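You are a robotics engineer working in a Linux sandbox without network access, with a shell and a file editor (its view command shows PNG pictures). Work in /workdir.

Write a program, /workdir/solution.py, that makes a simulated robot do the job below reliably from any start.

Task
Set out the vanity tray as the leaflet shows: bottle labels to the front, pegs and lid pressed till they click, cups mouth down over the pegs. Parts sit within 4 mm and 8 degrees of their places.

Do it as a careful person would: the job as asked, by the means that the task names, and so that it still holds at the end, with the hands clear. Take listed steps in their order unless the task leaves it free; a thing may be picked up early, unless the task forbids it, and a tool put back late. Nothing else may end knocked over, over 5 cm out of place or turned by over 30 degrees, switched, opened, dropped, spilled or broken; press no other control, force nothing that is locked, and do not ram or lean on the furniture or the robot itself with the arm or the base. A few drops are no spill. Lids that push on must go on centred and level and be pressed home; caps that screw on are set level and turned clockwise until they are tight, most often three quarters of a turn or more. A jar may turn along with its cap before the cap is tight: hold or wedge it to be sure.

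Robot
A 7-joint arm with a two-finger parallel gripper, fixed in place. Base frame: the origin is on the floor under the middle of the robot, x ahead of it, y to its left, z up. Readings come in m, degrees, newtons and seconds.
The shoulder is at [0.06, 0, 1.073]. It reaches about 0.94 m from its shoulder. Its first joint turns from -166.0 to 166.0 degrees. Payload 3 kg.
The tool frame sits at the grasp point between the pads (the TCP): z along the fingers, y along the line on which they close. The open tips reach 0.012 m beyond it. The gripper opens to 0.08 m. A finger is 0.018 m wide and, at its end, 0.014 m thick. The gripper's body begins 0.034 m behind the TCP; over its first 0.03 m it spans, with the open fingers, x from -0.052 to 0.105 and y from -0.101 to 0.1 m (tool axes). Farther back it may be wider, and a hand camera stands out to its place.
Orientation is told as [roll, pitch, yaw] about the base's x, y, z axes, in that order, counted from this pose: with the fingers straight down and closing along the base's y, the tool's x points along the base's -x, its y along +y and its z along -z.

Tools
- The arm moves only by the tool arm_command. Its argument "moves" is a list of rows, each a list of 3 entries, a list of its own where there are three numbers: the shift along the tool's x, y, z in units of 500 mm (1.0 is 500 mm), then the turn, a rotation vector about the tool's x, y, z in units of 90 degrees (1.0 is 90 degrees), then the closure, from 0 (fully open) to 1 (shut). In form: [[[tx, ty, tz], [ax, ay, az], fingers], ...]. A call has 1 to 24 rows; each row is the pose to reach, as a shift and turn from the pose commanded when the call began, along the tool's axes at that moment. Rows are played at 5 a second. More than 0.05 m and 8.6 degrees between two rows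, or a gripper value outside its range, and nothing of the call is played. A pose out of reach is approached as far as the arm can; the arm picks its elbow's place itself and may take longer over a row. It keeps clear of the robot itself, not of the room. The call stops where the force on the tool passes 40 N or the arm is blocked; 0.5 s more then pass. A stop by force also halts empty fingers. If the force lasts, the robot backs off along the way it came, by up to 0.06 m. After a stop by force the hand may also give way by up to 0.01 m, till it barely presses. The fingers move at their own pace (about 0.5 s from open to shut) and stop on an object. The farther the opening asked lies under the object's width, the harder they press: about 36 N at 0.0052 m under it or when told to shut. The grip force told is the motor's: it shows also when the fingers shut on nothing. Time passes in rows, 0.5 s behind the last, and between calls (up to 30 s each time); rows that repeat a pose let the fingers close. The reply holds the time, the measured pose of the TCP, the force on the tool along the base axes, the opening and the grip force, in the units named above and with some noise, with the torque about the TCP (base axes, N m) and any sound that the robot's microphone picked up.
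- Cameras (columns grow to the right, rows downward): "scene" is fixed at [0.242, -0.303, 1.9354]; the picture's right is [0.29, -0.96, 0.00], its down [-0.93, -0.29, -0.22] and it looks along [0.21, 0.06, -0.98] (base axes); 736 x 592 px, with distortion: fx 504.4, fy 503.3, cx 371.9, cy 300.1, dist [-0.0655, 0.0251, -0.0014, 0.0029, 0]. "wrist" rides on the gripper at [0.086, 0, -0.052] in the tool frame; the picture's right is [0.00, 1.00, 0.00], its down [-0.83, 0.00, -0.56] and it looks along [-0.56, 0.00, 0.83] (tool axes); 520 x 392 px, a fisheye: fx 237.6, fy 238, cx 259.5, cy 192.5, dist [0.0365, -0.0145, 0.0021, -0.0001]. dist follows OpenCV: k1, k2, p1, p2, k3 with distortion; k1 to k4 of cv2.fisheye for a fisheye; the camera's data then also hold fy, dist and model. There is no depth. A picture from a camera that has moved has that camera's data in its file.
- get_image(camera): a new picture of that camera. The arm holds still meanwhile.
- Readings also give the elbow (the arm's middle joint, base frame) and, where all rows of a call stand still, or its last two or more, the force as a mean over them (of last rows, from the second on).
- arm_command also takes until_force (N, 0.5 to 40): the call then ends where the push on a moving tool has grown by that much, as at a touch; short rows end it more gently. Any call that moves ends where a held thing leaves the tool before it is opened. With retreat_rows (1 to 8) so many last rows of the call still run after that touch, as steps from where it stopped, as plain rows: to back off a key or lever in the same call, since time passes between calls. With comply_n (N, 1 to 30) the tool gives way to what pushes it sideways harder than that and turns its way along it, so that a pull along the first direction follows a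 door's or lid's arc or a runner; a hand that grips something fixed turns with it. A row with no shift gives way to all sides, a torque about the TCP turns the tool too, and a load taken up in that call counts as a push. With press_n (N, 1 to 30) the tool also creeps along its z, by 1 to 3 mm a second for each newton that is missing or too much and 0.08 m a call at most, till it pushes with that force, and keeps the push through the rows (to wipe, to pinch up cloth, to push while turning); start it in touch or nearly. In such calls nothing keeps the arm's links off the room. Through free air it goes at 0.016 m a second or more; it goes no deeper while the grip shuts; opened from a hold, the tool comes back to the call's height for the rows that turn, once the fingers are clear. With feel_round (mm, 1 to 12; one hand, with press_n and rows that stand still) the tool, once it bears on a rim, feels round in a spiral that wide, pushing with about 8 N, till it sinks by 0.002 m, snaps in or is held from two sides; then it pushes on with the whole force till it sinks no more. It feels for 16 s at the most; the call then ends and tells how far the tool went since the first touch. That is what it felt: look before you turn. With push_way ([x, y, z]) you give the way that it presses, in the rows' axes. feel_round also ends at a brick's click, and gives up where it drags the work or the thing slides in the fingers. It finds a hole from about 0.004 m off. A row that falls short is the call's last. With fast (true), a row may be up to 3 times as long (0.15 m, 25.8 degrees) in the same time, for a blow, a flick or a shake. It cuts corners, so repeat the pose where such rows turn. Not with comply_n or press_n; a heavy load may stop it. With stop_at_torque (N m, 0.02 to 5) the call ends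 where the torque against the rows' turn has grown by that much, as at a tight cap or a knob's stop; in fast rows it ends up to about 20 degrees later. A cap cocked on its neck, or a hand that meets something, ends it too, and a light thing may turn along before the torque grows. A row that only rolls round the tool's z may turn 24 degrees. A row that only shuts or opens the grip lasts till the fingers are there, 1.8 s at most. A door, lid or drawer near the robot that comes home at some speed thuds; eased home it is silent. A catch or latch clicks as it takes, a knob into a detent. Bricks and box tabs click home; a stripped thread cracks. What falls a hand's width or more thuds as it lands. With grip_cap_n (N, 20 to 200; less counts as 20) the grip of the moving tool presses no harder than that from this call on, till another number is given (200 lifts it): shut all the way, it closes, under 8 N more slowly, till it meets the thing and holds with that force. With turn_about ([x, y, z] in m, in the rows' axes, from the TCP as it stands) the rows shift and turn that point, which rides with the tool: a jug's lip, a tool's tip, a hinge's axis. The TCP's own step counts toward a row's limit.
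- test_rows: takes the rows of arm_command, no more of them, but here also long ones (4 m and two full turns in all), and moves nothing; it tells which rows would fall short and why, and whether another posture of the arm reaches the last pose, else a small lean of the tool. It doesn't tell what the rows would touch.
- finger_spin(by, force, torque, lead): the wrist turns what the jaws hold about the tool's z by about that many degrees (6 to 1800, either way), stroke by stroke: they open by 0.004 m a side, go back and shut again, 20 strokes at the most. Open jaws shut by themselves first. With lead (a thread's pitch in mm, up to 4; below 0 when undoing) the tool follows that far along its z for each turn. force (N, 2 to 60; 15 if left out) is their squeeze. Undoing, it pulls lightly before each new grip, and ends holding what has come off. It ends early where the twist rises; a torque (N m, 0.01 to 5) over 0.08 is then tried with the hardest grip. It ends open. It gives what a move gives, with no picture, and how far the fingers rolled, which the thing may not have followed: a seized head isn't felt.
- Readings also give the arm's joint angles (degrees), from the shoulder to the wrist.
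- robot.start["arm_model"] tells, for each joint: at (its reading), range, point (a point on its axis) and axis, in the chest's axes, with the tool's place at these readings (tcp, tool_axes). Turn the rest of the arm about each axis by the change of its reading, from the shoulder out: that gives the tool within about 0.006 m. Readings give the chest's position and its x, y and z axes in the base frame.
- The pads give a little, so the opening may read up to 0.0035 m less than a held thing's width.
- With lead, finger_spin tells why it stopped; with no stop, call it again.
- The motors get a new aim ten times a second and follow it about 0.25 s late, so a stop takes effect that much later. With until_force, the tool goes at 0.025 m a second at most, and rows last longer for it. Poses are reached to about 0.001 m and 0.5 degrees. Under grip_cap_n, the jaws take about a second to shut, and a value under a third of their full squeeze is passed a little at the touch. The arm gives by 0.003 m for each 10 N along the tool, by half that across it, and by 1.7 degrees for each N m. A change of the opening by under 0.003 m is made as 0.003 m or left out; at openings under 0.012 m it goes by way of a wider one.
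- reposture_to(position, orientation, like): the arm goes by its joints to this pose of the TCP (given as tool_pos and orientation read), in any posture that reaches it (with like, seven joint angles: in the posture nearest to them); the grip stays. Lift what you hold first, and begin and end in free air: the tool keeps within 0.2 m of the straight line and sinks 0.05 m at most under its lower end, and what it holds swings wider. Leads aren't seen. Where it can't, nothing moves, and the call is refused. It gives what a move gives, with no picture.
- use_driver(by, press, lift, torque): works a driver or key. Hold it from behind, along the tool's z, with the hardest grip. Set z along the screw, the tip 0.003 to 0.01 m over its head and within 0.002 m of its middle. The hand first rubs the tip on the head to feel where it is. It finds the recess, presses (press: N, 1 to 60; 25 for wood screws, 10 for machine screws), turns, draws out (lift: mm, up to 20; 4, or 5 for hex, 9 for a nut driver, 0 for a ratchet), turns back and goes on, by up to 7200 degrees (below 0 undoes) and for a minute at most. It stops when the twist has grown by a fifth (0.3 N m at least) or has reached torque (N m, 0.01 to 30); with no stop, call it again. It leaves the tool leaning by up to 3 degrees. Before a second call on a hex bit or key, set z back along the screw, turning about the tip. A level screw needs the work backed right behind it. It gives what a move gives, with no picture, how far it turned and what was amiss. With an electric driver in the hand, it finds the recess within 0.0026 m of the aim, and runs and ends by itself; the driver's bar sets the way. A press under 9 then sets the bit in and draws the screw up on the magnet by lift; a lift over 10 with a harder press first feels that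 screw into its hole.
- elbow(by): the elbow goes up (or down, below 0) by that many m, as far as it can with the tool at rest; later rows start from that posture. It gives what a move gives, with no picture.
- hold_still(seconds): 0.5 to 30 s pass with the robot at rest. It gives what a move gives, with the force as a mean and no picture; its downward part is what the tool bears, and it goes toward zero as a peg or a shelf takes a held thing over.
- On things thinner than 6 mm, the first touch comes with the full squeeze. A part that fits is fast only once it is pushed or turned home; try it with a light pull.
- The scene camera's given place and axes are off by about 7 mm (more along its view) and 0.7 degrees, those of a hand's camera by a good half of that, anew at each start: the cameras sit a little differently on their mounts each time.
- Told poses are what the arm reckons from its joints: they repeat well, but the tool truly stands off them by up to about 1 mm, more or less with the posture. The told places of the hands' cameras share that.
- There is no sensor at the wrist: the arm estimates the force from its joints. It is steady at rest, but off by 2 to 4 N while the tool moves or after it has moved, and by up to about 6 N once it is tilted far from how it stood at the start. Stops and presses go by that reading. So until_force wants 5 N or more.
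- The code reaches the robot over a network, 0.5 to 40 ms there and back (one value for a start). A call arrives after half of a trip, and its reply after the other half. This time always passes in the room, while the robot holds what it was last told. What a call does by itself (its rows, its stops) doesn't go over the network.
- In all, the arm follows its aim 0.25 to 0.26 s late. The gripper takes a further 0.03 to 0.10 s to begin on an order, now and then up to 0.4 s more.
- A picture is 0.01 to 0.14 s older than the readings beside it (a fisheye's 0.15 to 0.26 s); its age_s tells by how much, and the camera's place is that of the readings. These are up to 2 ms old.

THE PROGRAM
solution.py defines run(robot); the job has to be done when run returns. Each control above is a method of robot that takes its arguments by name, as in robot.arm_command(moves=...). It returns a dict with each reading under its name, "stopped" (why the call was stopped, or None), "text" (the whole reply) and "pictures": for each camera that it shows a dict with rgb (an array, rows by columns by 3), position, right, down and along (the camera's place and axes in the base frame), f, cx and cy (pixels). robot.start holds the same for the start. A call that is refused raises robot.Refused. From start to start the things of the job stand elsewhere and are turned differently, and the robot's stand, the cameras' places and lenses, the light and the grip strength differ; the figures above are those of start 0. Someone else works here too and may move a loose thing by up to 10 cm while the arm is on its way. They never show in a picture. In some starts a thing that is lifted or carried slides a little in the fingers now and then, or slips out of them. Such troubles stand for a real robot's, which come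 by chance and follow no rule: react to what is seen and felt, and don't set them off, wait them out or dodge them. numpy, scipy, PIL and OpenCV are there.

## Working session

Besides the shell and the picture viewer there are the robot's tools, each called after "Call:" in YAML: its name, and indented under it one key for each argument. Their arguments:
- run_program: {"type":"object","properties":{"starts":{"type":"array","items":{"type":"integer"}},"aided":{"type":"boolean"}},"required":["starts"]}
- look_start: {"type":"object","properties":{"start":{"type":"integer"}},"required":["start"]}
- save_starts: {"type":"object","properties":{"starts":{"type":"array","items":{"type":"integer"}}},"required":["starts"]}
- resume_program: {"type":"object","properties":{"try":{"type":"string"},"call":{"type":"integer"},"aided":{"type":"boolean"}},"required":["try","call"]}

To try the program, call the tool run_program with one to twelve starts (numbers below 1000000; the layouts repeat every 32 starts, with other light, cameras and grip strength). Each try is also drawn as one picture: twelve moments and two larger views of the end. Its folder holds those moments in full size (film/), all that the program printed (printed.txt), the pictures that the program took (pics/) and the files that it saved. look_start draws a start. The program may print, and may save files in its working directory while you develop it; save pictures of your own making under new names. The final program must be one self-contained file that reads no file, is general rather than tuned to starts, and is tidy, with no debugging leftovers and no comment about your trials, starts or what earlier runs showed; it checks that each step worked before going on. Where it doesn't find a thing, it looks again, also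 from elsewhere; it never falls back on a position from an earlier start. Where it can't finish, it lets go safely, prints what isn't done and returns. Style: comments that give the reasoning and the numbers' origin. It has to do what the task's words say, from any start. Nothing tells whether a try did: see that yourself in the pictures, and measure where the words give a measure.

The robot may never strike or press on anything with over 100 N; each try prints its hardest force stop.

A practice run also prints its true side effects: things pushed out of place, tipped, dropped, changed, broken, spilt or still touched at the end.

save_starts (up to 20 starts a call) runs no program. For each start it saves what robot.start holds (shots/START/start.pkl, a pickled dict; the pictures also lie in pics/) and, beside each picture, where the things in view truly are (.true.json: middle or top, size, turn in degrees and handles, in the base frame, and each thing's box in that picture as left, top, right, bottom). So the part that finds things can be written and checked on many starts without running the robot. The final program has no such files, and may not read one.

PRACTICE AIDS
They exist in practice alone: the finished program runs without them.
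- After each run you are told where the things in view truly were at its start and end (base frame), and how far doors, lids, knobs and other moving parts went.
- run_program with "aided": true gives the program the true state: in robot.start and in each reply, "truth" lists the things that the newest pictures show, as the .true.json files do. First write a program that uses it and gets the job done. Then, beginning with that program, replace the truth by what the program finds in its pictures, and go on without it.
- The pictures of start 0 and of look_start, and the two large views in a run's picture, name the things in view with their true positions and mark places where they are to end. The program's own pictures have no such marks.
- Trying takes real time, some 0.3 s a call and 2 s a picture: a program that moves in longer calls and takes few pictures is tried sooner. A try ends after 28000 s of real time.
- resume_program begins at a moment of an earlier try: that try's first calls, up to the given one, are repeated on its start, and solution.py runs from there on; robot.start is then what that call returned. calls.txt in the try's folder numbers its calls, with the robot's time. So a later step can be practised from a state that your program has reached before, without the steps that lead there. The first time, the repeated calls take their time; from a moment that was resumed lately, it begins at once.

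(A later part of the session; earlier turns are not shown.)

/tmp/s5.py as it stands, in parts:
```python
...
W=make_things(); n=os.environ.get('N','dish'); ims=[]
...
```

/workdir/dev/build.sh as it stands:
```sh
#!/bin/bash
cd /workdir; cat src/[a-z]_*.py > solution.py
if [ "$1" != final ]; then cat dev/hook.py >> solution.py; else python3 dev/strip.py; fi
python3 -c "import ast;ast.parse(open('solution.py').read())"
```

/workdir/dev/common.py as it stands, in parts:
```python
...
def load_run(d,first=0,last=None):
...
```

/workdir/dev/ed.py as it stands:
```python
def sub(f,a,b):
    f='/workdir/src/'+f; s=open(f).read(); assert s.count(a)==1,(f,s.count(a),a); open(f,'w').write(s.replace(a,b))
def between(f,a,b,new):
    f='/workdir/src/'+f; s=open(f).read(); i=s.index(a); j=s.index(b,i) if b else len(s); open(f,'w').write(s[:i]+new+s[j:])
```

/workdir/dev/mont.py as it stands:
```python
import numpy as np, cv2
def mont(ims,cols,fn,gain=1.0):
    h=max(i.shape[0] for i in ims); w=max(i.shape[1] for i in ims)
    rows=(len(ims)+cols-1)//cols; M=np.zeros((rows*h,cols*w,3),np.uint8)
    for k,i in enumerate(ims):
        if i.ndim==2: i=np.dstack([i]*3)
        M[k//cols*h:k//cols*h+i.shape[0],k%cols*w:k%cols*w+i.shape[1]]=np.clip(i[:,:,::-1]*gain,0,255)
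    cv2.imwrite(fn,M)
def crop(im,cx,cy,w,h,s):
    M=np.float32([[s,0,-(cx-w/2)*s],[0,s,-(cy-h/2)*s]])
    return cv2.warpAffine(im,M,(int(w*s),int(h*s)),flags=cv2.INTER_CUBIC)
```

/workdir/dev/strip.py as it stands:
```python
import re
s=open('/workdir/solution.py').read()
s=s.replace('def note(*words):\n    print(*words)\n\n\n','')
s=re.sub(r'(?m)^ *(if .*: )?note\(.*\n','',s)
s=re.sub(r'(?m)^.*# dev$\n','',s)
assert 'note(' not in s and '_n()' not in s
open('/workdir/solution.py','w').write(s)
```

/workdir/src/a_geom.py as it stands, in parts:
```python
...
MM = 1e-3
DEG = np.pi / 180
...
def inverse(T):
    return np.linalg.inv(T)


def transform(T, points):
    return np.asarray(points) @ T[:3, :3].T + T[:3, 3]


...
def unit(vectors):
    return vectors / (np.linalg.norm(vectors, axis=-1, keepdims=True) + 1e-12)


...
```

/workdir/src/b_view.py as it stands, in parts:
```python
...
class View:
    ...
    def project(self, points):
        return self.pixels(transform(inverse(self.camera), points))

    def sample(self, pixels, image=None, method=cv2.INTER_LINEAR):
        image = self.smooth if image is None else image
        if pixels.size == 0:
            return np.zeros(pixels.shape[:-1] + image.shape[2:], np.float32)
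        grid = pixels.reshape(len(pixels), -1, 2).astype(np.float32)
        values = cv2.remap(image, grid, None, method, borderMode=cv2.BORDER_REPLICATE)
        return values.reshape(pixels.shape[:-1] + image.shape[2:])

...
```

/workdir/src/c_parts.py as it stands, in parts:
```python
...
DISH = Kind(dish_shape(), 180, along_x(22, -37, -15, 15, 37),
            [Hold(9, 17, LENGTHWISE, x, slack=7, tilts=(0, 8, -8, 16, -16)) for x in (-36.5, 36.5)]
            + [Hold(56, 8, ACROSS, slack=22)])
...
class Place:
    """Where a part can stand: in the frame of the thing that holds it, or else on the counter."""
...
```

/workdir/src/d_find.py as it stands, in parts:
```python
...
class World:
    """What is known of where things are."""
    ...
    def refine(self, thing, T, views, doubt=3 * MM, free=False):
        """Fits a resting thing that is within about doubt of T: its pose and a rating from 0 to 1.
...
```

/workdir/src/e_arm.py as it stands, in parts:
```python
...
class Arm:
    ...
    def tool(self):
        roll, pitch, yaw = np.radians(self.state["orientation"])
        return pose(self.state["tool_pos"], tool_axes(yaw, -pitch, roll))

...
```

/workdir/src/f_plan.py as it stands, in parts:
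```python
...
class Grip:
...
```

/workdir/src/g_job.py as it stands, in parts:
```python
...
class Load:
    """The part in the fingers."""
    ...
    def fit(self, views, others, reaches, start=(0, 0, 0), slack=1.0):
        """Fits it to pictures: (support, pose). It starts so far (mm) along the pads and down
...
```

```bash
cd /workdir; cat > /tmp/t24.py <<'E'
exec(open('/workdir/dev/common.py').read())
np.set_printoptions(precision=1,suppress=True)
note=lambda *w:None
for d in sys.argv[1:]:
    L,V=load_run(d); W=World(); th=W.things['dish']
    idx=[i for i,v in enumerate(V) if v.meta['holding']=='dish']; v0=V[idx[0]]
    load=Load(th,Grip(np.eye(4),DISH.holds[0],0),V[idx[1]].meta['held'],v0.meta['width'],Place(np.eye(4)),v0.tool)
    out=d[5:]
    for v in (V[idx[0]-1],v0,V[idx[2]]):
        if v.meta['holding']: T=v.tool@load.fit([v],[],(3,2,2))[1]
        else:
            for k,t in W.things.items(): t.pose=v0.meta['poses'][k]
            T=W.refine(th,th.pose,[v],1.5*MM)[0]
        eye=transform(inverse(T),v.eye); s=np.sign(eye[1])
        xs=np.linspace(-25,25,12); prof=[]
        angs=np.arange(-60,151,15)
        for a in angs:   # 0 = side face, 90 = top; beyond: along the faces, 15 deg = 0.45 mm
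            c=np.clip(a,0,90)*DEG; e=(a-np.clip(a,0,90))/15*0.45
            P=np.stack([xs,0*xs+s*(28.1-1.7+1.7*np.cos(c)-max(e,0)),0*xs+22.4-1.7+1.7*np.sin(c)+min(e,0)],1)*MM
            prof.append(v.sample(v.project(transform(T,P))[0]).mean())
        out+='  '+' '.join('%3d'%x for x in np.diff(prof))+' |'
    print(out)
print(angs[1:]-7.5)
E
python3 /tmp/t24.py runs/040_start16[01369] runs/040_start17[0124] runs/039_start13[2356]
```

```text
040_start160    0   0   0   1   2   4   4   2   1   1   1   0   0   0 |    0   0   0   1   1   2   2   1   2   2   1   0   0   0 |    0   0   0   0   1   6   5   0  -5  -7  -5  -2   0   0 |
040_start161    0   0   0   0   4  14  11   5  10  12   5   0   0   0 |    0   0   0   0   4  12   7   4  15  15   8   3   2   2 |    0   0   0   0   0   4   4   0  -3  -3  -2   0   0   0 |
040_start163    0   1   1   3  10  18  12  -2 -12 -13  -6  -2   0   0 |    0   0   1   2   4  13  11   0  -7 -10  -7  -5  -1   0 |    0   0   0   0   0  -2  -2  -1  -5  -7  -5  -3  -1   0 |
040_start166    0   0   0   0   1   2   2   0   0   0   0   0   0   0 |    0   0   0   1   2   4   3   0  -5  -5  -3  -2   0   0 |    0   0   0   0   2   5   4  -2  -8  -8  -6  -4  -2  -1 |
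040_start169    0   0   1   3   9  15  12   1  -6  -8  -6  -3  -1   0 |    0   0   0   1   8  17  13   0  -9 -10  -7  -4  -1   0 |    1   3   3   3   1  -1  -4  -7  -6  -4  -4  -4  -4  -4 |
040_start170    0   0   1   2   8  14  11   1  -4  -5  -2  -1   0   0 |    0   0   0   2   5   9   6   0  -2  -2  -1  -1   0   0 |    0   0   0   0   0   0   0   0   0  -1  -1   0   0   0 |
040_start171    0   0   0   3   7  12   7   0  -4  -7  -5  -2   0   0 |    0   0   0   2   7  12   7   0  -5  -6  -3  -1   0   0 |    0   0   0   0   1   8  11   2  -5  -8  -5  -1   0   0 |
040_start172   -1  -1   0   3  12  21  13   0  -6  -5  -2   0   0   0 |    0   0   0   0   5  16  13   0  -9  -9  -6  -3  -1   0 |    0   0   0   0   0   2   1   0  -3  -3  -2  -1   0   0 |
040_start174    0   0   0   2   6  13  11   1  -3  -3  -1   0   0   0 |    0   0   1   2  15  31  13  -2 -10 -12  -9  -6  -3  -1 |    0   0   0   0   6  14   8  -2  -7  -6  -4  -2  -1  -1 |
039_start132    0   0   0   1   4  11  11   2  -7  -9  -6  -2   0   0 |    0   1   2   2   2   1  -3  -7  -6  -1   0   0   0   0 |    0   0   0   0   0   0   0   0   0   0   0   0  -1   0 |
039_start133    0   0   0   0  10  28  14  -1 -10 -12  -2   0   0   0 |    0   0   0  -2   2  33  21  -1 -13 -17  -9  -1   0   0 |    0   0   0   0   0   5   3   0  -5  -7  -2   0   0   0 |
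039_start135    0   0   0   0   2   5   8   3   1   1   1   1   0   0 |    0   0   0   0   1   3   2   0   0  -1   0   0   0   0 |    0   0   0   0   0  -1  -1  -2  -3  -3  -2  -1   0   0 |
039_start136    0   0   1   3   6   9   8   4   2   1   0   0   0   0 |    0   0   0   2   7  13   9   1  -3  -4  -3  -2  -1  -1 |    0   0   0   0   0   0   0   0   0   0   0   0   0   0 |
[-52.5 -37.5 -22.5  -7.5   7.5  22.5  37.5  52.5  67.5  82.5  97.5 112.5 127.5 142.5]
```

```bash
cd /workdir && ls src bak runs | head -80 && grep -n "bulge" src/*.py
```

```text
bak:
final_029.py
src_024b
src_025b
src_030
src_032
src_033
src_034
src_035
src_039
src_040
src_040pre
src_041

runs:
002_start1
004_start0
005_start0
006_start0
007_start0
007_start7
008_start1
008_start10
008_start11
008_start2
008_start3
008_start4
008_start5
008_start6
008_start8
008_start9
009_start0
010_start0
011_start0
012_start0
013_start0
013_start1
014_start0
015_start1
016_start0
017_start0
018_start32
019_start32
020_start32
021_start1
021_start32
021_start4
021_start5
022_start33
022_start36
022_start6
022_start8
023_start33
023_start6
024_start12
024_start13
024_start14
024_start15
025_start16
025_start17
026_start2
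026_start3
026_start7
026_start9
027_start35
028_start10
028_start11
029_start18
029_start39
030_start19
030_start20
030_start21
031_start4
031_start5
032_start6
032_start8
033_start12
033_start13
034_start64
034_start65
src/a_geom.py:203:        for axis, tangent, bulge, radius in self.bevels:
src/a_geom.py:206:            grazed = abs(side @ bulge) > np.cos(45 * DEG)
src/a_geom.py:208:                points.append(axis + radius * (side * np.sign(side @ bulge) if grazed else bulge))
```

```bash
cd /workdir && cat src/a_geom.py
```

```text
"""Sets out the vanity tray as its leaflet shows.

The hand's camera is first calibrated on the tray. Each part is then found by laying a model of its
edges on pictures from several sides. In the leaflet's order, each is taken with the grip that leaves
the hand most room, measured again in the fingers, and lowered into its seat by touch; pegs and lid
are pressed till they click. Every step is checked by a picture or a reading. What has been moved, or
has slipped out of the fingers, is sought anew and picked up however it lies.
"""

from dataclasses import dataclass, replace
from functools import cache, cached_property
from itertools import product

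import cv2
import numpy as np
from scipy.ndimage import gaussian_filter1d, grey_closing
from scipy.spatial import ConvexHull, Delaunay
from scipy.spatial.transform import Rotation

MM = 1e-3
DEG = np.pi / 180
UP = np.array([0.0, 0.0, 1.0])


# ----------------------------------------------------------------------------------------------
# Poses, as 4 x 4 matrices
# ----------------------------------------------------------------------------------------------

def pose(position=(0, 0, 0), axes=None):
    T = np.eye(4)
    T[:3, 3] = position
    if axes is not None:
        T[:3, :3] = axes
    return T


def rotation(vector):
    return cv2.Rodrigues(np.asarray(vector, float))[0]


def upright(x, y, z, yaw=0.0):
    return pose((x, y, z), rotation((0, 0, yaw)))


def inverse(T):
    return np.linalg.inv(T)


def transform(T, points):
    return np.asarray(points) @ T[:3, :3].T + T[:3, 3]


def shifted(T, shift):
    return pose(T[:3, 3] + shift, T[:3, :3])


def stepped(step):
    """The pose that a shift and a rotation vector (six numbers) lead to."""
    return pose(step[:3], rotation(step[3:6]))


def nudged(T, step):
    """T after a small shift and turn in the base's axes, about its own origin."""
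    return pose(T[:3, 3] + step[:3], rotation(step[3:6]) @ T[:3, :3])


def swung(T, pivot, angle):
    """T after a turn about the vertical through the pivot."""
    return upright(*pivot, angle) @ pose(-pivot) @ T


def between(A, B, share):
    """The pose so far along the straight way from A to B."""
    turn = Rotation.from_matrix(A[:3, :3].T @ B[:3, :3]).as_rotvec()
    return pose(A[:3, 3] + share * (B[:3, 3] - A[:3, 3]), A[:3, :3] @ rotation(share * turn))


def yaw_of(T):
    return np.arctan2(T[1, 0] - T[0, 1], T[0, 0] + T[1, 1])


def lean_of(T):
    return np.arccos(np.clip(T[2, 2], -1, 1))


def lying(T):
    return lean_of(T) > 45 * DEG


def wrap(angle, period=2 * np.pi):
    return (angle + period / 2) % period - period / 2


def unit(vectors):
    return vectors / (np.linalg.norm(vectors, axis=-1, keepdims=True) + 1e-12)


def gap(A, B):
    """Distance and angle between two poses."""
    turn = Rotation.from_matrix(A[:3, :3].T @ B[:3, :3])
    return np.linalg.norm(A[:3, 3] - B[:3, 3]), turn.magnitude()


# ----------------------------------------------------------------------------------------------
# Shapes: convex solids (what hides and what collides) and edges (what a picture shows)
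# ----------------------------------------------------------------------------------------------

def circle(radius, z, x=0.0, y=0.0, sides=32):
    angle = np.arange(sides) * 2 * np.pi / sides
    return np.stack([x + radius * np.cos(angle), y + radius * np.sin(angle), np.full(sides, z)], 1)


def rectangle(length, width, z, x=0.0, y=0.0):
    signs = np.array([[-1, -1, 0], [1, -1, 0], [1, 1, 0], [-1, 1, 0]])
    return signs * [length / 2, width / 2, 0] + [x, y, z]


class Shape:
    """A thing's form. It is built in millimetres and kept in metres, with z up from its foot."""

    def __init__(self):
        self.solids = []                # (corners, face planes) of each convex piece ...
        self.pockets = []               # ... and of each one that is cut out of them
        self.points = np.zeros((0, 3))  # samples on its fixed edges ...
        self.tangents = np.zeros((0, 3))
        self.hollow = np.zeros(0, bool)  # ... and whether they rim a hollow, which looks darker
        self.cones = []                 # round walls, whose outline depends on the viewpoint ...
        self.bevels = []                # ... as does that of rounded edges

    def solid(self, *rings, cut=False):
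        corners = np.vstack(rings) * MM
        planes = np.unique(ConvexHull(corners).equations.round(6), axis=0)
        (self.pockets if cut else self.solids).append((corners, planes))
        return self

    def _edge(self, points, tangents, hollow):
        self.points = np.vstack([self.points, points * MM])
        self.tangents = np.vstack([self.tangents, unit(tangents)])
        self.hollow = np.append(self.hollow, np.full(len(points), hollow))
        return self

    def line(self, a, b, hollow=False, spare=2.5, spacing=3.0):
        """A straight edge. Its ends are spared, since corners are rounded and blurred."""
        a, b = np.array(a, float), np.array(b, float)
        length = np.linalg.norm(b - a)
        if length <= 2 * spare:
            return self
        along = np.linspace(spare, length - spare, int(np.clip(length / spacing, 2, 30)))
        return self._edge(a + np.outer(along / length, b - a), np.tile(b - a, (len(along), 1)), hollow)

    def outline(self, corners, **style):
        for a, b in zip(corners, np.roll(corners, -1, 0)):
            self.line(a, b, **style)
        return self

    def ring(self, radius, z, x=0.0, y=0.0, hollow=False):
        points = circle(radius, z, x, y, int(np.clip(2.2 * radius, 16, 56)))
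        return self._edge(points, np.cross(UP, points - [x, y, z]), hollow)

    def box(self, length, width, height, foot=0.0, spare=2.5):
        low, high = rectangle(length, width, foot), rectangle(length, width, height)
        for a, b in zip(low, high):
            self.line(a, b, spare=spare)
        return self.solid(low, high).outline(low, spare=spare).outline(high, spare=spare)

    def rounded_box(self, length, width, height, radii, spacing):
        """A box whose lower, upright and upper edges are rounded with these radii."""
        half, corners = np.array([length, width, height]) / 2, []
        for way in np.array([way for way in product((-1, 0, 1), repeat=3) if way.count(0) == 1]):
            radius, tangent = radii[way[2] + 1], 1.0 - np.abs(way)
            reach = half @ tangent - max(radii)
            along = np.linspace(-reach, reach, int(2 * reach / spacing) + 1)
            axis = way * (half - radius) + half[2] * UP + np.outer(along, tangent)
            self.bevels.append((axis * MM, tangent, unit(way), radius * MM))
            corners += [axis[[0, -1]] + radius * normal for normal in np.diag(way)]
        return self.solid(*corners)

    def lathe(self, profile, rings=()):
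        """A turned body through the given (radius, height) pairs; rings are its visible creases."""
        for (r0, z0), (r1, z1) in zip(profile, profile[1:]):
            if z1 > z0:
                self.solid(circle(r0, z0, sides=20), circle(r1, z1, sides=20))
                if z1 - z0 >= 6:
                    self.cones.append(np.array([r0, z0, r1, z1]) * MM)
        for radius, z in rings:
            self.ring(radius, z)
        return self

    def edges(self, eye):
        """Edge samples (points, tangents, hollow) as seen from eye, all in the shape's own frame."""
        points, tangents = [self.points], [self.tangents]
        bearing, reach = np.arctan2(eye[1], eye[0]), np.hypot(eye[0], eye[1])
        for r0, z0, r1, z1 in self.cones:
            # Sight lines graze a cone where cos(angle) = its radius at eye level / the eye's reach.
            level = r0 + (r1 - r0) * (eye[2] - z0) / (z1 - z0)
            if abs(level) < 0.95 * reach:
                share = np.linspace(0.08, 0.92, int(np.clip((z1 - z0) / (3 * MM), 3, 24)))[:, None]
                for angle in bearing + np.arccos(level / reach) * np.array([-1, 1]):
                    out = np.array([np.cos(angle), np.sin(angle), 0])
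                    a, b = r0 * out + z0 * UP, r1 * out + z1 * UP
                    points.append(a + share * (b - a))
                    tangents.append(np.tile(unit(b - a), (len(share), 1)))
        for axis, tangent, bulge, radius in self.bevels:
            # Unless it is a narrow one, it makes a sharp line only where sight lines graze it.
            side = unit(np.cross(tangent, axis[0] - eye))
            grazed = abs(side @ bulge) > np.cos(45 * DEG)
            if grazed or radius < 2 * MM:
                points.append(axis + radius * (side * np.sign(side @ bulge) if grazed else bulge))
                tangents.append(np.tile(tangent, (len(axis), 1)))
        points = np.vstack(points)
        return points, np.vstack(tangents), np.pad(self.hollow, (0, len(points) - len(self.hollow)))

    def entry(self, starts, ends, grow):
        """The share of each segment at which it enters the shape, grown by so much (else inf)."""
        starts = np.broadcast_to(starts, ends.shape)
        span = ends - starts
        way = unit(span)

        def crossings(pieces, grow):
            for corners, planes in pieces:
                middle = corners.mean(0)
                size = np.linalg.norm(corners - middle, axis=1).max() + abs(grow)
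                to_middle = middle - starts
                passing = (to_middle ** 2).sum(1) - (to_middle * way).sum(1) ** 2
                near = np.flatnonzero(passing < size ** 2)
                if len(near):
                    rate = span[near] @ planes[:, :3].T
                    room = grow - planes[:, 3] - starts[near] @ planes[:, :3].T
                    cut = room / np.where(rate == 0, 1e-12, rate)
                    enter = np.maximum(np.where(rate < 0, cut, 0).max(1), 0)
                    yield near, enter, np.minimum(np.where(rate >= 0, cut, 1).min(1), 1)

        first = np.full(len(ends), np.inf)
        for near, enter, leave in crossings(self.solids, grow):
            first[near] = np.minimum(first[near], np.where(enter < leave, enter, np.inf))
        for near, enter, leave in crossings(self.pockets, -grow):
            within = (enter <= first[near]) & (first[near] < leave)
            first[near[within]] = np.where(leave < 1, leave, np.inf)[within]
        return first

    def hides(self, eye, points, grow):
        return np.isfinite(self.entry(eye, points, grow))

    def corners(self):
        return np.vstack([corners for corners, _ in self.solids])

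    @cache
    def skin(self, spacing):
        """Points all over the surface, about so far apart."""
        points = []
        for corners, _ in self.solids:
            for a, b, c in corners[ConvexHull(corners).simplices]:
                n = int(max(np.linalg.norm([a - b, b - c, c - a], axis=1)) / spacing) + 1
                i, j = np.array([(i, j) for i in range(n + 1) for j in range(n + 1 - i)]).T / n
                points.append(a + np.outer(i, b - a) + np.outer(j, c - a))
        points = np.vstack([self.corners()] + points)
        return points[np.unique(np.round(points / spacing), axis=0, return_index=True)[1]]
```

```bash
cd /workdir && cat src/c_parts.py; cat /tmp/t15.py
```

```text
# ----------------------------------------------------------------------------------------------
# The set. Sizes (mm) and colours were measured on the parts; fronts are towards their own -y.
# ----------------------------------------------------------------------------------------------

COUNTER = 0.74          # the counter's nominal height; the calibration measures it anew
TRAY_TOP, TRAY_FLOOR = 20, 10
CADDY_TOP, CELL_FLOOR = 62, 5
DISH_TOP, DISH_FLOOR = 22, 14
PEG_X = (93.8, 174.4)
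BOTTLE_X = (-84.1, -39.1, 5.9, 50.9)
BACK_ROW, FRONT_ROW, SLOT = 40.1, -49.7, (144.1, -54.6)
# The caddy's cells: x, y, length, width.
CELLS = {"yellow carton": (-23.2, -13.4, 42.5, 19), "pink carton": (23.2, -13.4, 42.5, 19),
         "teal kit": (-31.3, 12.6, 28.4, 19.6), "comb": (0, 12.6, 28.4, 15.7),
         "orange kit": (31.3, 12.6, 28.4, 19.6)}


def tray_shape():
    shape = Shape().solid(rectangle(440, 180, 0), rectangle(440, 180, TRAY_TOP))
    shape.outline(rectangle(438, 179, TRAY_TOP - 0.7), spare=12, spacing=12)
    rounds = [(30, -174, BACK_ROW), (25, 22.9, BACK_ROW)] + [(38.6, x, BACK_ROW) for x in PEG_X]
    levels = (TRAY_FLOOR, TRAY_TOP + 5)
    for radius, x, y in rounds + [(15, x, FRONT_ROW) for x in BOTTLE_X]:
        shape.ring(radius, TRAY_TOP, x, y, hollow=True)
        shape.solid(*(circle(radius, z, x, y, sides=12) for z in levels), cut=True)
    for length, width, x, y in [(102.2, 60.2, -74, BACK_ROW), (84.2, 58.2, -164, FRONT_ROW),
                                (62, 4.7, *SLOT)]:
        shape.outline(rectangle(length, width, TRAY_TOP, x, y), hollow=True, spacing=4)
        shape.solid(*(rectangle(length, width, z, x, y) for z in levels), cut=True)
    return shape


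def caddy_shape():
    foot, top = rectangle(99.6, 57.6, 0), rectangle(99.6, 57.6, CADDY_TOP)
    shape = Shape().solid(foot, top).outline(foot, spare=5).outline(top, spare=5)
    for x, y, length, width in CELLS.values():
        shape.outline(rectangle(length, width, CADDY_TOP, x, y), hollow=True)
    return shape


def rack_shape():
    shape = Shape().box(309, 49, 35, spare=5)
    for x in (-45, 12):                             # two cells that stay empty
        shape.outline(rectangle(41.5, 17.5, 35, x), hollow=True)
    return shape


def on_leaflet(*places):
    """Points of the sheet, which leans back by 30 degrees, from their x and their way up it."""
    return np.array([(x, up * np.cos(60 * DEG), 6.6 + up * np.sin(60 * DEG)) for x, up in places])


def leaflet_shape():
    face = on_leaflet((-210, 0), (210, 0), (210, 300), (-210, 300))
    return Shape().solid(face, rectangle(420, 170, 0, y=83)).outline(face, spacing=12)


def dispenser_shape():
    shape = Shape().lathe([(28.8, 0), (28.8, 115), (25, 127), (16, 138), (16, 152.5), (4, 152.5),
                           (4, 179), (11.7, 179), (11.7, 189.5)],
                          [(28.8, 1), (16, 152.5), (11.7, 179), (11.7, 189.5)])
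    shape.solid(rectangle(7.6, 27, 184, y=-23.5), rectangle(1, 27, 187.5, y=-23.5))     # the spout
    for x in (-3.8, 3.8):
        shape.line((x, -11, 184), (x, -37, 184), spacing=1.5)
    return shape


def jar_shape():
    shape = Shape().lathe([(24, 0), (24, 55)], [(24, 0), (23.9, 55), (17.8, 45.2)])     # the last: its cotton pads
    return shape.solid(circle(21, 45, sides=20), circle(21, 60, sides=20), cut=True)


def sign_shape():
    shape = Shape().box(59.2, 3, 79.6, foot=0.4)    # its rounded edges make it look smaller than it is
    for x in (-30, 30):     # seen edge on, as it is in the hand, only its ends tell where it is
        for z in (0, 80):
            shape.line((x, -1.5, z), (x, 1.5, z), spare=0.9, spacing=0.7)
    return shape


def dish_shape():
    shape = Shape().rounded_box(82, 56.2, 22.4, (3.1, 6.5, 1.7), spacing=3)
    shape.outline(rectangle(67.6, 45.4, 22.4), spare=5).outline(rectangle(61, 38.5, 14.6), spare=4)
    return shape.solid(rectangle(61.5, 39, DISH_FLOOR), rectangle(71, 49, 26), cut=True)


@dataclass
class Hold:
    """A way to take a part from above. At yaw 0 the fingers close along its y, the camera at -x."""
    width: float            # of the part between the pads
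    tips: float             # how low the finger tips go on it
    yaws: tuple = tuple(range(0, 360, 15))
    x: float = 0
    slack: float = 0        # how far the hand may also be off that place, along the pads
    spare: float = 6        # between each open pad and the part
    cost: float = 0
    final: bool = True      # fit for seating the part, not only for setting it aside
    tilts: tuple = (0, 8, -8, 16, -16, 24, -24, 32, -32, 40, -40, 48, -48, 56, -56)


ACROSS, LENGTHWISE = (0, 180), (90, 270)
ON_SIDE, ON_A_FACE = ((90, 0),), ((90, 90), (90, 0))


@dataclass(eq=False)
class Kind:
    """What all parts of one sort share."""
    shape: Shape
    period: float           # the turn (degrees) after which its form is the same; 0 if it is round
    core: list              # inner points at which its colour shows from above
    holds: list = ()
    wobble: float = 0       # the planner's cost of standing it on the bare counter
    squeeze: float = 200    # the most that the fingers may press it with (N); 200 is no limit
    dent: float = 0         # if even 20 N would crush it: how far the fingers may press it in
    alike: tuple = (0,)     # the turns (degrees) after which it looks nearly the same from afar
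    lies: tuple = ()        # how it can lie once it has fallen over: tipped and spun by so many degrees
    waists: tuple = ()      # the places (mm) along its axis where it can be gripped then ...
    flanks: tuple = ()      # ... and where its colour shows, if a label is at those

    @property
    def length(self):
        return self.shape.corners()[:, 2].max()

    def middle(self, T):
        return transform(T, self.length / 2 * UP)

    def end_for_end(self, T):
        return T @ pose(self.length * UP, rotation((0, np.pi, 0)))

    def doubles(self, T):
        """T, and the poses that look nearly the same from afar."""
        spun = [T @ upright(0, 0, 0, turn * DEG) for turn in self.alike]
        return spun + [self.end_for_end(T)] * bool(lying(T) and self.shape.cones)

    def colour_points(self, T):
        """Where its colour shows when it is at T."""
        points = np.outer(self.flanks or self.waists, UP) if lying(T) and self.waists else self.core
        return transform(T, np.reshape(points, (-1, 3)) * MM)

    def resting(self, tip=0, spin=0, level=0):
        """Its pose over the origin: spun about its axis, tipped towards x, and borne at this level (mm)."""
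        T = pose(axes=rotation((0, tip * DEG, 0)) @ rotation(spin * DEG * UP))
        corners = transform(T, self.shape.corners())
        low, high = corners.min(0), corners.max(0)
        return shifted(T, (-(low[0] + high[0]) / 2, 0, level * MM - low[2]))


def along_x(z, *places):
    return [(x, 0, z) for x in places]


def round_z(radius, z):
    return circle(radius, z, sides=4).tolist()


def turned(profile, rings):
    return Shape().lathe(profile, rings)


TRAY = Kind(tray_shape(), 360, [])
LEAFLET = Kind(leaflet_shape(), 360,        # its colour is that of its darkest pictures
               on_leaflet((100, 36), (145, 36), (190, 36), (-15, 29), (55, 20), (-160, 136)))
RACK = Kind(rack_shape(), 360, along_x(34, -148, -74, -16, 148))
BLOCK = Kind(Shape().box(99.5, 39.5, 20), 180, along_x(20, -42, 0, 42))
PEG = Kind(turned([(4.8, 0), (4.8, 6), (7.8, 6), (7.8, 58.6), (5, 61.8)],
                  [(4.6, 0.1), (7.6, 6.2), (7.8, 58.6), (5, 61.8)]), 0,
           along_x(52, -3, 3) + along_x(36, -3, 3), [Hold(16, 42, slack=6)], wobble=4,
           lies=ON_SIDE, waists=(53, 46, 36, 26, 15))
CUP = Kind(turned([(36, 0), (36, 4), (34.3, 4), (26.3, 85.3)], [(26.3, 85.3), (33.6, 12.5)]), 0,
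           round_z(14, 84), [Hold(59, 52, slack=5)], dent=4, lies=((96.8, 0),), waists=(62, 50, 34, 16))
JAR = Kind(jar_shape(), 0, round_z(22, 54),
           [Hold(48, 37, slack=6), Hold(48, 44, cost=0.5)], lies=ON_SIDE, waists=(46, 30))
LID = Kind(turned([(16.8, 0), (17, 9), (23.5, 9), (23.5, 12.6), (7.9, 12.6), (7.9, 26.2), (5.9, 28.2)],
                  [(16.8, 0.2), (23.5, 9.1), (23.4, 12.9), (7.9, 26.2), (5.9, 28.2)]), 0,
           round_z(15, 11), [Hold(16, 14.8)], lies=((139, 0),), waists=(10.8,))
CADDY = Kind(caddy_shape(), 360, along_x(CADDY_TOP - 1, -47, -15, 15, 47),
             [Hold(58, 44, ACROSS, slack=20), Hold(58, 52, ACROSS, slack=20, cost=1),
              Hold(58, 44, ACROSS, slack=42, cost=2, final=False)],
             alike=(0, 180), lies=ON_A_FACE, waists=(44, 18))
CARTON = Kind(Shape().box(39.8, 16, 100, foot=1.5), 180, along_x(100, -12, 0, 12),
              [Hold(16, 80, ACROSS, slack=12), Hold(40, 80, LENGTHWISE, cost=1),
               Hold(16, 90, ACROSS, slack=18, cost=2, final=False),
               Hold(40, 90, LENGTHWISE, slack=6, cost=2, final=False)],
              squeeze=20, lies=ON_A_FACE, waists=(88, 70, 55, 40, 12))
KIT = Kind(Shape().box(26, 17, 190, foot=1.5), 180, along_x(190, -6, 6), [Hold(17, 168, ACROSS)], wobble=4, squeeze=20,
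           lies=ON_A_FACE, waists=(176, 150, 105, 80, 50, 20))
COMB = Kind(Shape().box(26, 13, 150, foot=1.5), 180, along_x(120, -6, 6), [Hold(13, 131, ACROSS)], wobble=4, squeeze=20,
            lies=ON_A_FACE, waists=(137, 110, 75, 45, 15))
DISPENSER = Kind(dispenser_shape(), 360, round_z(8, 152) + round_z(5, 188),
                 [Hold(23.4, 174, LENGTHWISE), Hold(23.4, 174, (70, 110, 250, 290), cost=0.5)],
                 alike=tuple(range(0, 360, 4)), lies=ON_SIDE, waists=(104, 85, 50), flanks=(5, 132, 146, 184))
DISH = Kind(dish_shape(), 180, along_x(22, -37, -15, 15, 37),
            [Hold(9, 17, LENGTHWISE, x, slack=7, tilts=(0, 8, -8, 16, -16)) for x in (-36.5, 36.5)]
            + [Hold(56, 8, ACROSS, slack=22)])
SOAP = Kind(Shape().rounded_box(54, 34, 20.6, (5.5, 4.4, 3.9), spacing=2.2), 180, along_x(20, -16, 0, 16),
            [Hold(54, 9.5, LENGTHWISE, slack=7), Hold(34, 9.5, ACROSS, slack=15),
             Hold(34, 12.5, ACROSS, slack=15, cost=3)])
# A bottle is seated with the camera before its label, so that the label's way can be measured.
BOTTLE = Kind(turned([(14, 0), (14, 63), (10.4, 67), (10.4, 83.5)], [(13.9, 1.5), (10, 83.5)]), 0, round_z(3, 82),
              [Hold(20, 68, (90,), spare=4), Hold(20, 68, (75, 105), spare=4, cost=0.5),
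               Hold(20, 68, (60, 120), spare=4, cost=2), Hold(20, 68, final=False)],
              lies=ON_SIDE, waists=(76, 54, 34, 14), flanks=(76, 70, 12))
SIGN = Kind(sign_shape(), 180, along_x(79.2, -18, 0, 18), [Hold(3, 62, ACROSS), Hold(3, 69, ACROSS, cost=3)],
            wobble=np.inf, lies=((90, 90),), waists=(72, 56, 20))


@dataclass(eq=False)
class Thing:
    name: str
    kind: Kind
    colour: tuple = None    # as View.tint gives it
    home: tuple = None      # a part that comes in a holder: the holder's name, and x and z in it
    seat: tuple = None      # what it goes into: that thing's name, and x, y and z of its foot there
    depth: float = 10       # how far its foot goes under the rim of its seat
    turns: tuple = (0,)     # the ways (degrees) that it may face in its seat
    clicks: bool = False    # whether it has to be pressed home ...
    clicked: bool = False   # ... and whether that has been heard
    covers: str = None      # what must be in place under it
    lines: list = ()        # a bottle: the height (mm) and half width (degrees) of each line of print
    pose: np.ndarray = None
    host: "Thing" = None    # what it stands in now
    seated: bool = False
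    failed: tuple = ()      # the grips that led to trouble
    label: np.ndarray = 0   # a bottle: the misfit of each turn of its label, from all pictures so far


@dataclass
class Place:
    """Where a part can stand: in the frame of the thing that holds it, or else on the counter."""
    local: np.ndarray
    host: Thing = None
    depth: float = 0        # how far (m) its foot goes under the host's rim

    @property
    def pose(self):
        return self.local if self.host is None else self.host.pose @ self.local

    def snug(self, kind):
        """Whether a part of this kind has so little play here that it may land on the rim."""
        return self.host is not None and kind not in (CUP, SOAP)


WHITE, BLACK, YELLOW = (0, -0.02, 0), (0.02, -0.04, -1.4), (0.08, -0.56, -0.15)


def make_things():
    """The furniture, and then the parts in the leaflet's order."""
    any_way, either = tuple(range(0, 360, 15)), (0, 180)

    def on_tray(x, y, z=TRAY_FLOOR):
        return "tray", x, y, z

    def in_caddy(name, kind, colour, home=None):
        return Thing(name, kind, colour, home and ("rack", home, 5),
                     ("caddy", *CELLS[name][:2], CELL_FLOOR), CADDY_TOP - CELL_FLOOR, either)

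    sides = list(zip(("left", "right"), (-25, 25), PEG_X))
    bottles = [("shampoo", (0.35, -0.33, -0.1), [(37.7, 52)]), ("conditioner", WHITE, [(37.5, 50)]),
               ("shower gel", (-0.36, -0.32, -0.4), [(40, 45), (34.5, 21)]),
               ("body lotion", (-0.21, 0.32, -0.2), [(39.7, 28), (34.5, 37)])]
    return {thing.name: thing for thing in [
        Thing("tray", TRAY), Thing("leaflet", LEAFLET, (0.03, -0.06, -0.9)),
        Thing("rack", RACK, (0.2, -0.24, -0.3)), Thing("peg block", BLOCK, (0.19, -0.2, -0.42)),
        *[Thing(f"{side} peg", PEG, (0.2, -0.5, -0.45), ("peg block", home, 14),
                on_tray(x, BACK_ROW, 4), 6, any_way, clicks=True) for side, home, x in sides],
        *[Thing(f"{side} cup", CUP, WHITE, seat=on_tray(x, BACK_ROW), turns=any_way, covers=f"{side} peg")
          for side, _, x in sides],
        Thing("jar", JAR, (-0.1, -0.06, -0.6), seat=on_tray(22.9, BACK_ROW), turns=any_way),
        Thing("lid", LID, (0.2, -0.21, -0.36), None, ("jar", 0, 0, 47.5), 7.5, any_way, clicks=True),
        Thing("caddy", CADDY, BLACK, seat=on_tray(-74, BACK_ROW)),
        in_caddy("yellow carton", CARTON, YELLOW),
        in_caddy("pink carton", CARTON, (0.25, 0.05, -0.12)),
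        # With both kits beside it, in the rack or in the caddy, the hand can't get down to the comb.
        in_caddy("orange kit", KIT, (0.37, -0.3, -0.12), home=51),
        in_caddy("comb", COMB, (-0.06, -0.03, -0.6), home=85),
        in_caddy("teal kit", KIT, (-0.5, 0.12, -0.3), home=125),
        Thing("dispenser", DISPENSER, BLACK, seat=on_tray(-174, BACK_ROW)),
        Thing("dish", DISH, WHITE, seat=on_tray(-164, FRONT_ROW), turns=either),
        Thing("soap", SOAP, (0.12, 0.26, -0.2), None, ("dish", 0, 0, DISH_FLOOR), DISH_TOP - DISH_FLOOR, either),
        *[Thing(name, BOTTLE, colour, seat=on_tray(x, FRONT_ROW), lines=[(49.7, 37), *title, (27, 25)])
          for (name, colour, title), x in zip(bottles, BOTTLE_X)],
        Thing("sign", SIGN, (0.03, -0.09, -0.15), ("rack", -112, 5), on_tray(*SLOT))]}
exec(open('/workdir/dev/common.py').read())
import re
np.set_printoptions(precision=1,suppress=True)
if sys.argv[1]=='old':
    exec(re.search(r'def dish_shape\(\):.*?\n\n\n',open('bak/src_039/c_parts.py').read(),re.S)[0])
    DISH.shape=dish_shape(); SOAP.shape=Shape().box(52.3, 30.5, 19.5, foot=1.2, spare=5)
n=sys.argv[2]
note=lambda *w:None
for d in sys.argv[3:]:
    L,V=load_run(d); W=World(); W.counter=L['counter']; th=W.things[n]; kind=th.kind
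    def setw(v):
        for k,t in W.things.items(): t.pose=v.meta['poses'][k]
    def truth(v,T):
        c=kind.middle(T); ts=[t for t in v.meta['truth'] or [] if t['name']==TN[n] and 'centre' in t]
        return min(ts,key=lambda t:np.linalg.norm(c-t['centre'])) if ts else None
    idx=[i for i,v in enumerate(V) if v.meta['holding']==n]
    if not idx: continue
    v0=V[idx[0]]; setw(v0); W.carried=th
    w=v0.meta['width']*1000; hold=min(kind.holds,key=lambda h:abs(h.width-w))
    load=Load(th,Grip(np.eye(4),hold,0),v0.meta['held'],v0.meta['width'],Place(np.eye(4)),v0.tool)
    s,held=load.fit([v0],W.obstacles(),(4,3,2,2)); r,o=load.fit_slid([v0],W.obstacles(),alongs=(-2.5,2.5),slack=1)
    load.pose=o if r>s+0.15 else held
    def err(v,h):
        t=truth(v,v.tool@h)
        return (v.tool[:3,:3].T@(kind.middle(v.tool@h)-t['centre'])*1000) if t else None
    out='%s w%d closed %.2f/%.2f %s'%(d[5:],hold.width,s,r,err(v0,load.pose))
    vs=[V[i] for i in idx[1:3]]; setw(vs[0]); oth=W.obstacles()
    s,held=load.fit(vs,oth,(3,2,2)); r,sl=load.fit_slid(vs,oth,sinks=SINKS); q,tu=load.fit_slid(vs,oth,sinks=SINKS,turns=(-7,7,-12,12),slack=2)
    t=truth(vs[1],vs[1].tool@held)
    out+=' | gauge %.2f %s slid %.2f %s turned %.2f %d tilt %s'%(s,err(vs[1],held),r,err(vs[1],sl),q,gap(tu,load.pose)[1]/DEG,t and t['tilt'])
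    # confirm
    last=idx[0]
    while last+1 in idx: last+=1
    va=V[last+1]; setw(va); W.carried=None; t=truth(va,th.pose)
    seat=min(W.seats(th),key=lambda p:gap(p.pose,th.pose)[1])
    if gap(seat.pose,th.pose)[0]<0.006:
        T,r=W.refine(th,th.pose,[va],1.5*MM); A,q=W.best(th,caught(kind,seat),[va],1.5*MM)
        out+=' | after %.2f rival %.2f(%d) tilt %s'%(r,q,lean_of(A)/DEG,t and t['tilt'])
    print(out,flush=True)
```

```bash
cd /workdir && python3 - <<'E'
exec(open('dev/ed.py').read())
sub('a_geom.py','''            # Unless it is a narrow one, it makes a sharp line only where sight lines graze it.
            side = unit(np.cross(tangent, axis[0] - eye))
            grazed = abs(side @ bulge) > np.cos(45 * DEG)
            if grazed or radius < 2 * MM:
                points.append(axis + radius * (side * np.sign(side @ bulge) if grazed else bulge))
''','''            # It makes a sharp line where sight lines graze it; a narrow one also does where the light
            # from above ends, about 22 degrees from the side face.
            side = unit(np.cross(tangent, axis[0] - eye))
            grazed = abs(side @ bulge) > np.cos(45 * DEG)
            if grazed or radius < 2 * MM:
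                out = side * np.sign(side @ bulge) if grazed else unit(bulge * [1, 1, 0.4])
                points.append(axis + radius * out)
''')
E
dev/build.sh; time python3 /tmp/t15.py new dish runs/039_* runs/040_start168 runs/040_start171
```

```text
039_start132 w9 closed 0.92/0.92 [ 0.2 -0.1 -0.3] | gauge 0.81 [-0.2 -0.6 -0. ] slid 0.81 [-0.1 -0.6 -0.1] turned 0.79 0 tilt 0 | after 0.60 rival 0.34(5) tilt 0
039_start133 w9 closed 0.89/0.62 [-0.3 -0.3 -0.9] | gauge 0.85 [-0.3 -0.4 -1.3] slid 0.85 [-0.3 -0.4 -1.4] turned 0.51 9 tilt 1 | after 0.54 rival 0.28(11) tilt 0
039_start134 w9 closed 0.68/0.41 [-0.7  0.4 -0.4] | gauge 0.41 [ 4.2 -0.1 -2. ] slid 0.52 [ 2.1 -0.  -1.3] turned 0.38 4 tilt 0
039_start135 w9 closed 0.68/0.51 [-0.7  1.1 -0. ] | gauge 0.77 [ 0.4 -0.2 -0.1] slid 0.77 [ 0.4 -0.2 -0.2] turned 0.46 8 tilt 0 | after 0.63 rival 0.24(6) tilt 0
039_start136 w9 closed 0.68/0.63 [-0.8  0.3 -0.7] | gauge 0.72 [ 0.2  0.1 -0.9] slid 0.73 [ 0.4  0.  -1.1] turned 0.48 11 tilt 1 | after 0.28 rival 0.70(10) tilt 11
039_start137 w9 closed 0.81/0.52 [-0.9  0.2 -0.3] | gauge 0.81 [-0.   0.1 -0.6] slid 0.80 [ 0.1  0.1 -0.7] turned 0.47 6 tilt 1 | after 0.52 rival 0.34(9) tilt 0
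039_start140 w9 closed 0.89/0.90 [-0.3  0.2 -0.3] | gauge 0.77 [ 0.3 -0.  -0.9] slid 0.77 [ 0.4 -0.1 -1.1] turned 0.47 6 tilt 0 | after 0.61 rival 0.29(9) tilt 0
039_start141 w9 closed 0.40/0.79 [ 0.2  0.4 -0.6] | gauge 0.85 [-0.6  0.1 -0.8] slid 0.86 [-0.6  0.1 -0.8] turned 0.48 5 tilt 0 | after 0.72 rival 0.33(5) tilt 0
039_start145 w9 closed 0.94/0.55 [-0.9 -0.5 -0.7] | gauge 0.37 [ 1.5  0.6 -3.9] slid 0.91 [ 0.3 -0.  -0.5] turned 0.70 2 tilt 4
039_start146 w9 closed 0.88/0.87 [-1.2 -0.4 -0.4] | gauge 0.89 [-0.3  0.9 -1.2] slid 0.89 [-0.1  0.9 -1.4] turned 0.52 9 tilt 0 | after 0.82 rival 0.28(11) tilt 0
039_start148 w9 closed 0.95/0.56 [-0.2  0.  -0.1] | gauge 0.89 [ 0.3 -0.5 -0. ] slid 0.88 [ 0.4 -0.5 -0.1] turned 0.50 8 tilt 0 | after 0.70 rival 0.33(6) tilt 0
039_start149 w9 closed 0.86/0.84 [-1.  -0.1 -0.5] | gauge 0.83 [-0.1  0.  -1.5] slid 0.82 [-0.   0.  -1.6] turned 0.45 7 tilt 1 | after 0.66 rival 0.27(10) tilt 0
040_start168 w9 closed 0.36/0.36 [ 6.5  0.  -1.2] | gauge 0.37 [ 5.6 -0.3 -1.4] slid 0.38 [ 5.5 -0.3 -1.4] turned 0.41 7 tilt 0
040_start171 w9 closed 0.94/0.93 [-0.2 -0.2 -0.3] | gauge 0.91 [-0.8 -0.4 -0.9] slid 0.92 [-0.7 -0.4 -1.1] turned 0.90 0 tilt 0 | after 0.48 rival 0.24(5) tilt 0
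real	0m47.600s
user	0m44.193s
sys	0m2.610s
```

```bash
cd /workdir && cp -r src bak/src_042 && cat dev/build.sh dev/hook.py
```

```text
#!/bin/bash
cd /workdir; cat src/[a-z]_*.py > solution.py
if [ "$1" != final ]; then cat dev/hook.py >> solution.py; else python3 dev/strip.py; fi
python3 -c "import ast;ast.parse(open('solution.py').read())"


# ---- development logging (never in the final file)
import time as _time
_T = {}
import pickle as _pickle, traceback as _tb, base64 as _b64
_LOG = {"pics": [], "calls": [], "states": {}}
_STATE = None
_ONLY = []
_DROP = []
_DROPPING = []
#STATE
_TN={'caddy':'amenity caddy','dispenser':'hand wash dispenser','yellow carton':'shower cap carton','pink carton':'cotton bud carton','teal kit':'teal dental kit','orange kit':'orange dental kit','soap':'lavender soap','shampoo':'shampoo miniature','shower gel':'shower gel miniature','body lotion':'body lotion miniature','left cup':'rinse cup','right cup':'rinse cup','dish':'china soap dish','conditioner':'conditioner miniature','jar':'cotton pad jar','comb':'comb carton','sign':'welcome sign','left peg':'cup peg','right peg':'cup peg','lid':'wooden jar lid'}
_BASE = _STATE["call"] if _STATE else 0
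def _n(): return _BASE + len(_LOG["calls"])
class _Spy:
    def __init__(s, r): s.r = r; s.start = _STATE["start"] if _STATE else r.start; s.Refused = r.Refused
    def __getattr__(s, n):
        def call(**kw):
            if len(_LOG["calls"]) > 1300 + 100 * _DROPS or sum(x.startswith("TROUBLE") for x in _NOTES) > 7 + 2 * _DROPS: raise SystemError("dev guard")
            dropping = n == "arm_command" and _DROPPING and _DROPPING.pop()
            if dropping:
                rows = kw["moves"]; k = min(int(np.random.default_rng(_n()).choice([2, 2, 3, 3, 3, 4, 4, 5, 5, 6, 8, 12])), len(rows) - 5)
                wide = max(1 - (_JOB[0].arm.width + 0.012) / 0.08, 0)
                kw = dict(moves=rows[:k] + [[r[0], r[1], wide] for r in (rows[k], rows[k + 1], rows[k + 2], rows[k + 2])] + [rows[k + 2]] * 4)
            _t0 = _time.time(); out = getattr(s.r, n)(**kw); _e = _T.setdefault(n, [0, 0.0]); _e[0] += 1; _e[1] += _time.time() - _t0; out['wall'] = _time.time() - _t0
            if dropping: out["stopped"] = "DROPPED in row %d: the held thing left the tool" % k; note("   at", out["tool_pos"])
            j = _JOB[0]
            if n == "get_image":
                _LOG["pics"].append(dict(width=j.arm.width, tool=j.arm.tool, truth=out.get("truth"), call=_n() + 1, camera=kw["camera"],
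                    poses={k: t.pose for k, t in j.world.things.items()}, holding=j.load and j.load.thing.name, held=j.load and j.load.pose))
            _LOG["calls"].append((n, kw, {k: v for k, v in out.items() if k not in ("pictures", "truth")}))
            if out.get("heard"): note("   HEARD", out["heard"], "call", _n())
            if out.get("stopped") and "as much as was asked" not in out["stopped"] and "bears again" not in out["stopped"]: note("   STOPPED", out["stopped"][:70], "call", _n())
            return out
        return call
_JOB = []
_init = Job.__init__
def _init2(self, robot):
    _JOB.append(self); _init(self, robot)
    if _STATE:
        self.arm.state, self.arm.opening, self.arm.mount = _STATE["arm"]
        if "joint angles" in robot.r.start: self.arm.state = robot.r.start
        self.arm.aimed = self.arm.tool
        self.world.counter = _STATE["counter"]; self.world.extent = Delaunay(_STATE["extent"])
        for k, (p, host, seated, label) in _STATE["things"].items():
            t = self.world.things[k]; t.pose, t.host, t.seated, t.label = p, host and self.world.things[host], seated, label
        self.survey = lambda: None
Job.__init__ = _init2
_see = Job.see_to
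def _see2(self, thing):
    if not thing.seated:
        w, a = self.world, self.arm
        st = {k: v for k, v in a.robot.start.items() if k not in ("pictures", "truth")}
        st["pictures"] = {"wrist": {k: v for k, v in a.robot.start["pictures"]["wrist"].items() if k != "rgb"}}
        _LOG["states"].setdefault(thing.name, dict(call=_n(), start=st, arm=({k: v for k, v in a.state.items() if k not in ("pictures", "truth")}, a.opening, a.mount),
            counter=w.counter, extent=w.extent.points, things={k: (t.pose, t.host and t.host.name, t.seated, t.label) for k, t in w.things.items()}))
    if _ONLY and thing.name not in _ONLY: return
    _see(self, thing)
Job.see_to = _see2
_DROPS = len(_DROP)
_follow, _travel = Arm.follow, Job.travel
def _travel2(self, goal):
    if self.load and self.load.thing.name in _DROP:
        _DROP.remove(self.load.thing.name); _DROPPING.append(True)
    _travel(self, goal)
Job.travel = _travel2
_seek = Job.seek
def _seek2(self, thing):
    _seek(self, thing)
    found = thing.pose is not None
    for t in _LOG["pics"][-1].get("truth") or []:
        if t["name"] == _TN.get(thing.name) and "centre" in t: note("   TRUTH", thing.name, t["centre"], "tilt", t["tilt"], "yaw", t["yaw"], t["foot_top_z"], "err", 1000 * (thing.kind.middle(thing.pose) - t["centre"]) if found else None, "lean", round(lean_of(thing.pose) / DEG) if found else 0)
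Job.seek = _seek2
_run = run
def run(robot):
    np.set_printoptions(precision=1, suppress=True, linewidth=200)
    _t0 = _time.time()
    try:
        _run(_Spy(robot))
    except Exception:
        print(_tb.format_exc()); raise
    finally:
        note('TIMES', round(_time.time() - _t0), 'cpu', round(_time.process_time()), {k: (v[0], round(v[1])) for k, v in _T.items()})
        j = _JOB[0]
        _LOG.update(base=_BASE, mount=j.arm.mount, tray=j.world.tray.pose, counter=j.world.counter, start={k: v for k, v in j.arm.robot.start.items() if k != "pictures"},
                    end={k: (t.pose, t.seated) for k, t in j.world.things.items()})
        _pickle.dump(_LOG, open("log.pkl", "wb"))

_NOTES = []
def note(*w):
    _NOTES.append(" ".join(str(x) for x in w)); open("notes.txt", "w").write("\n".join(_NOTES) + "\n")
```

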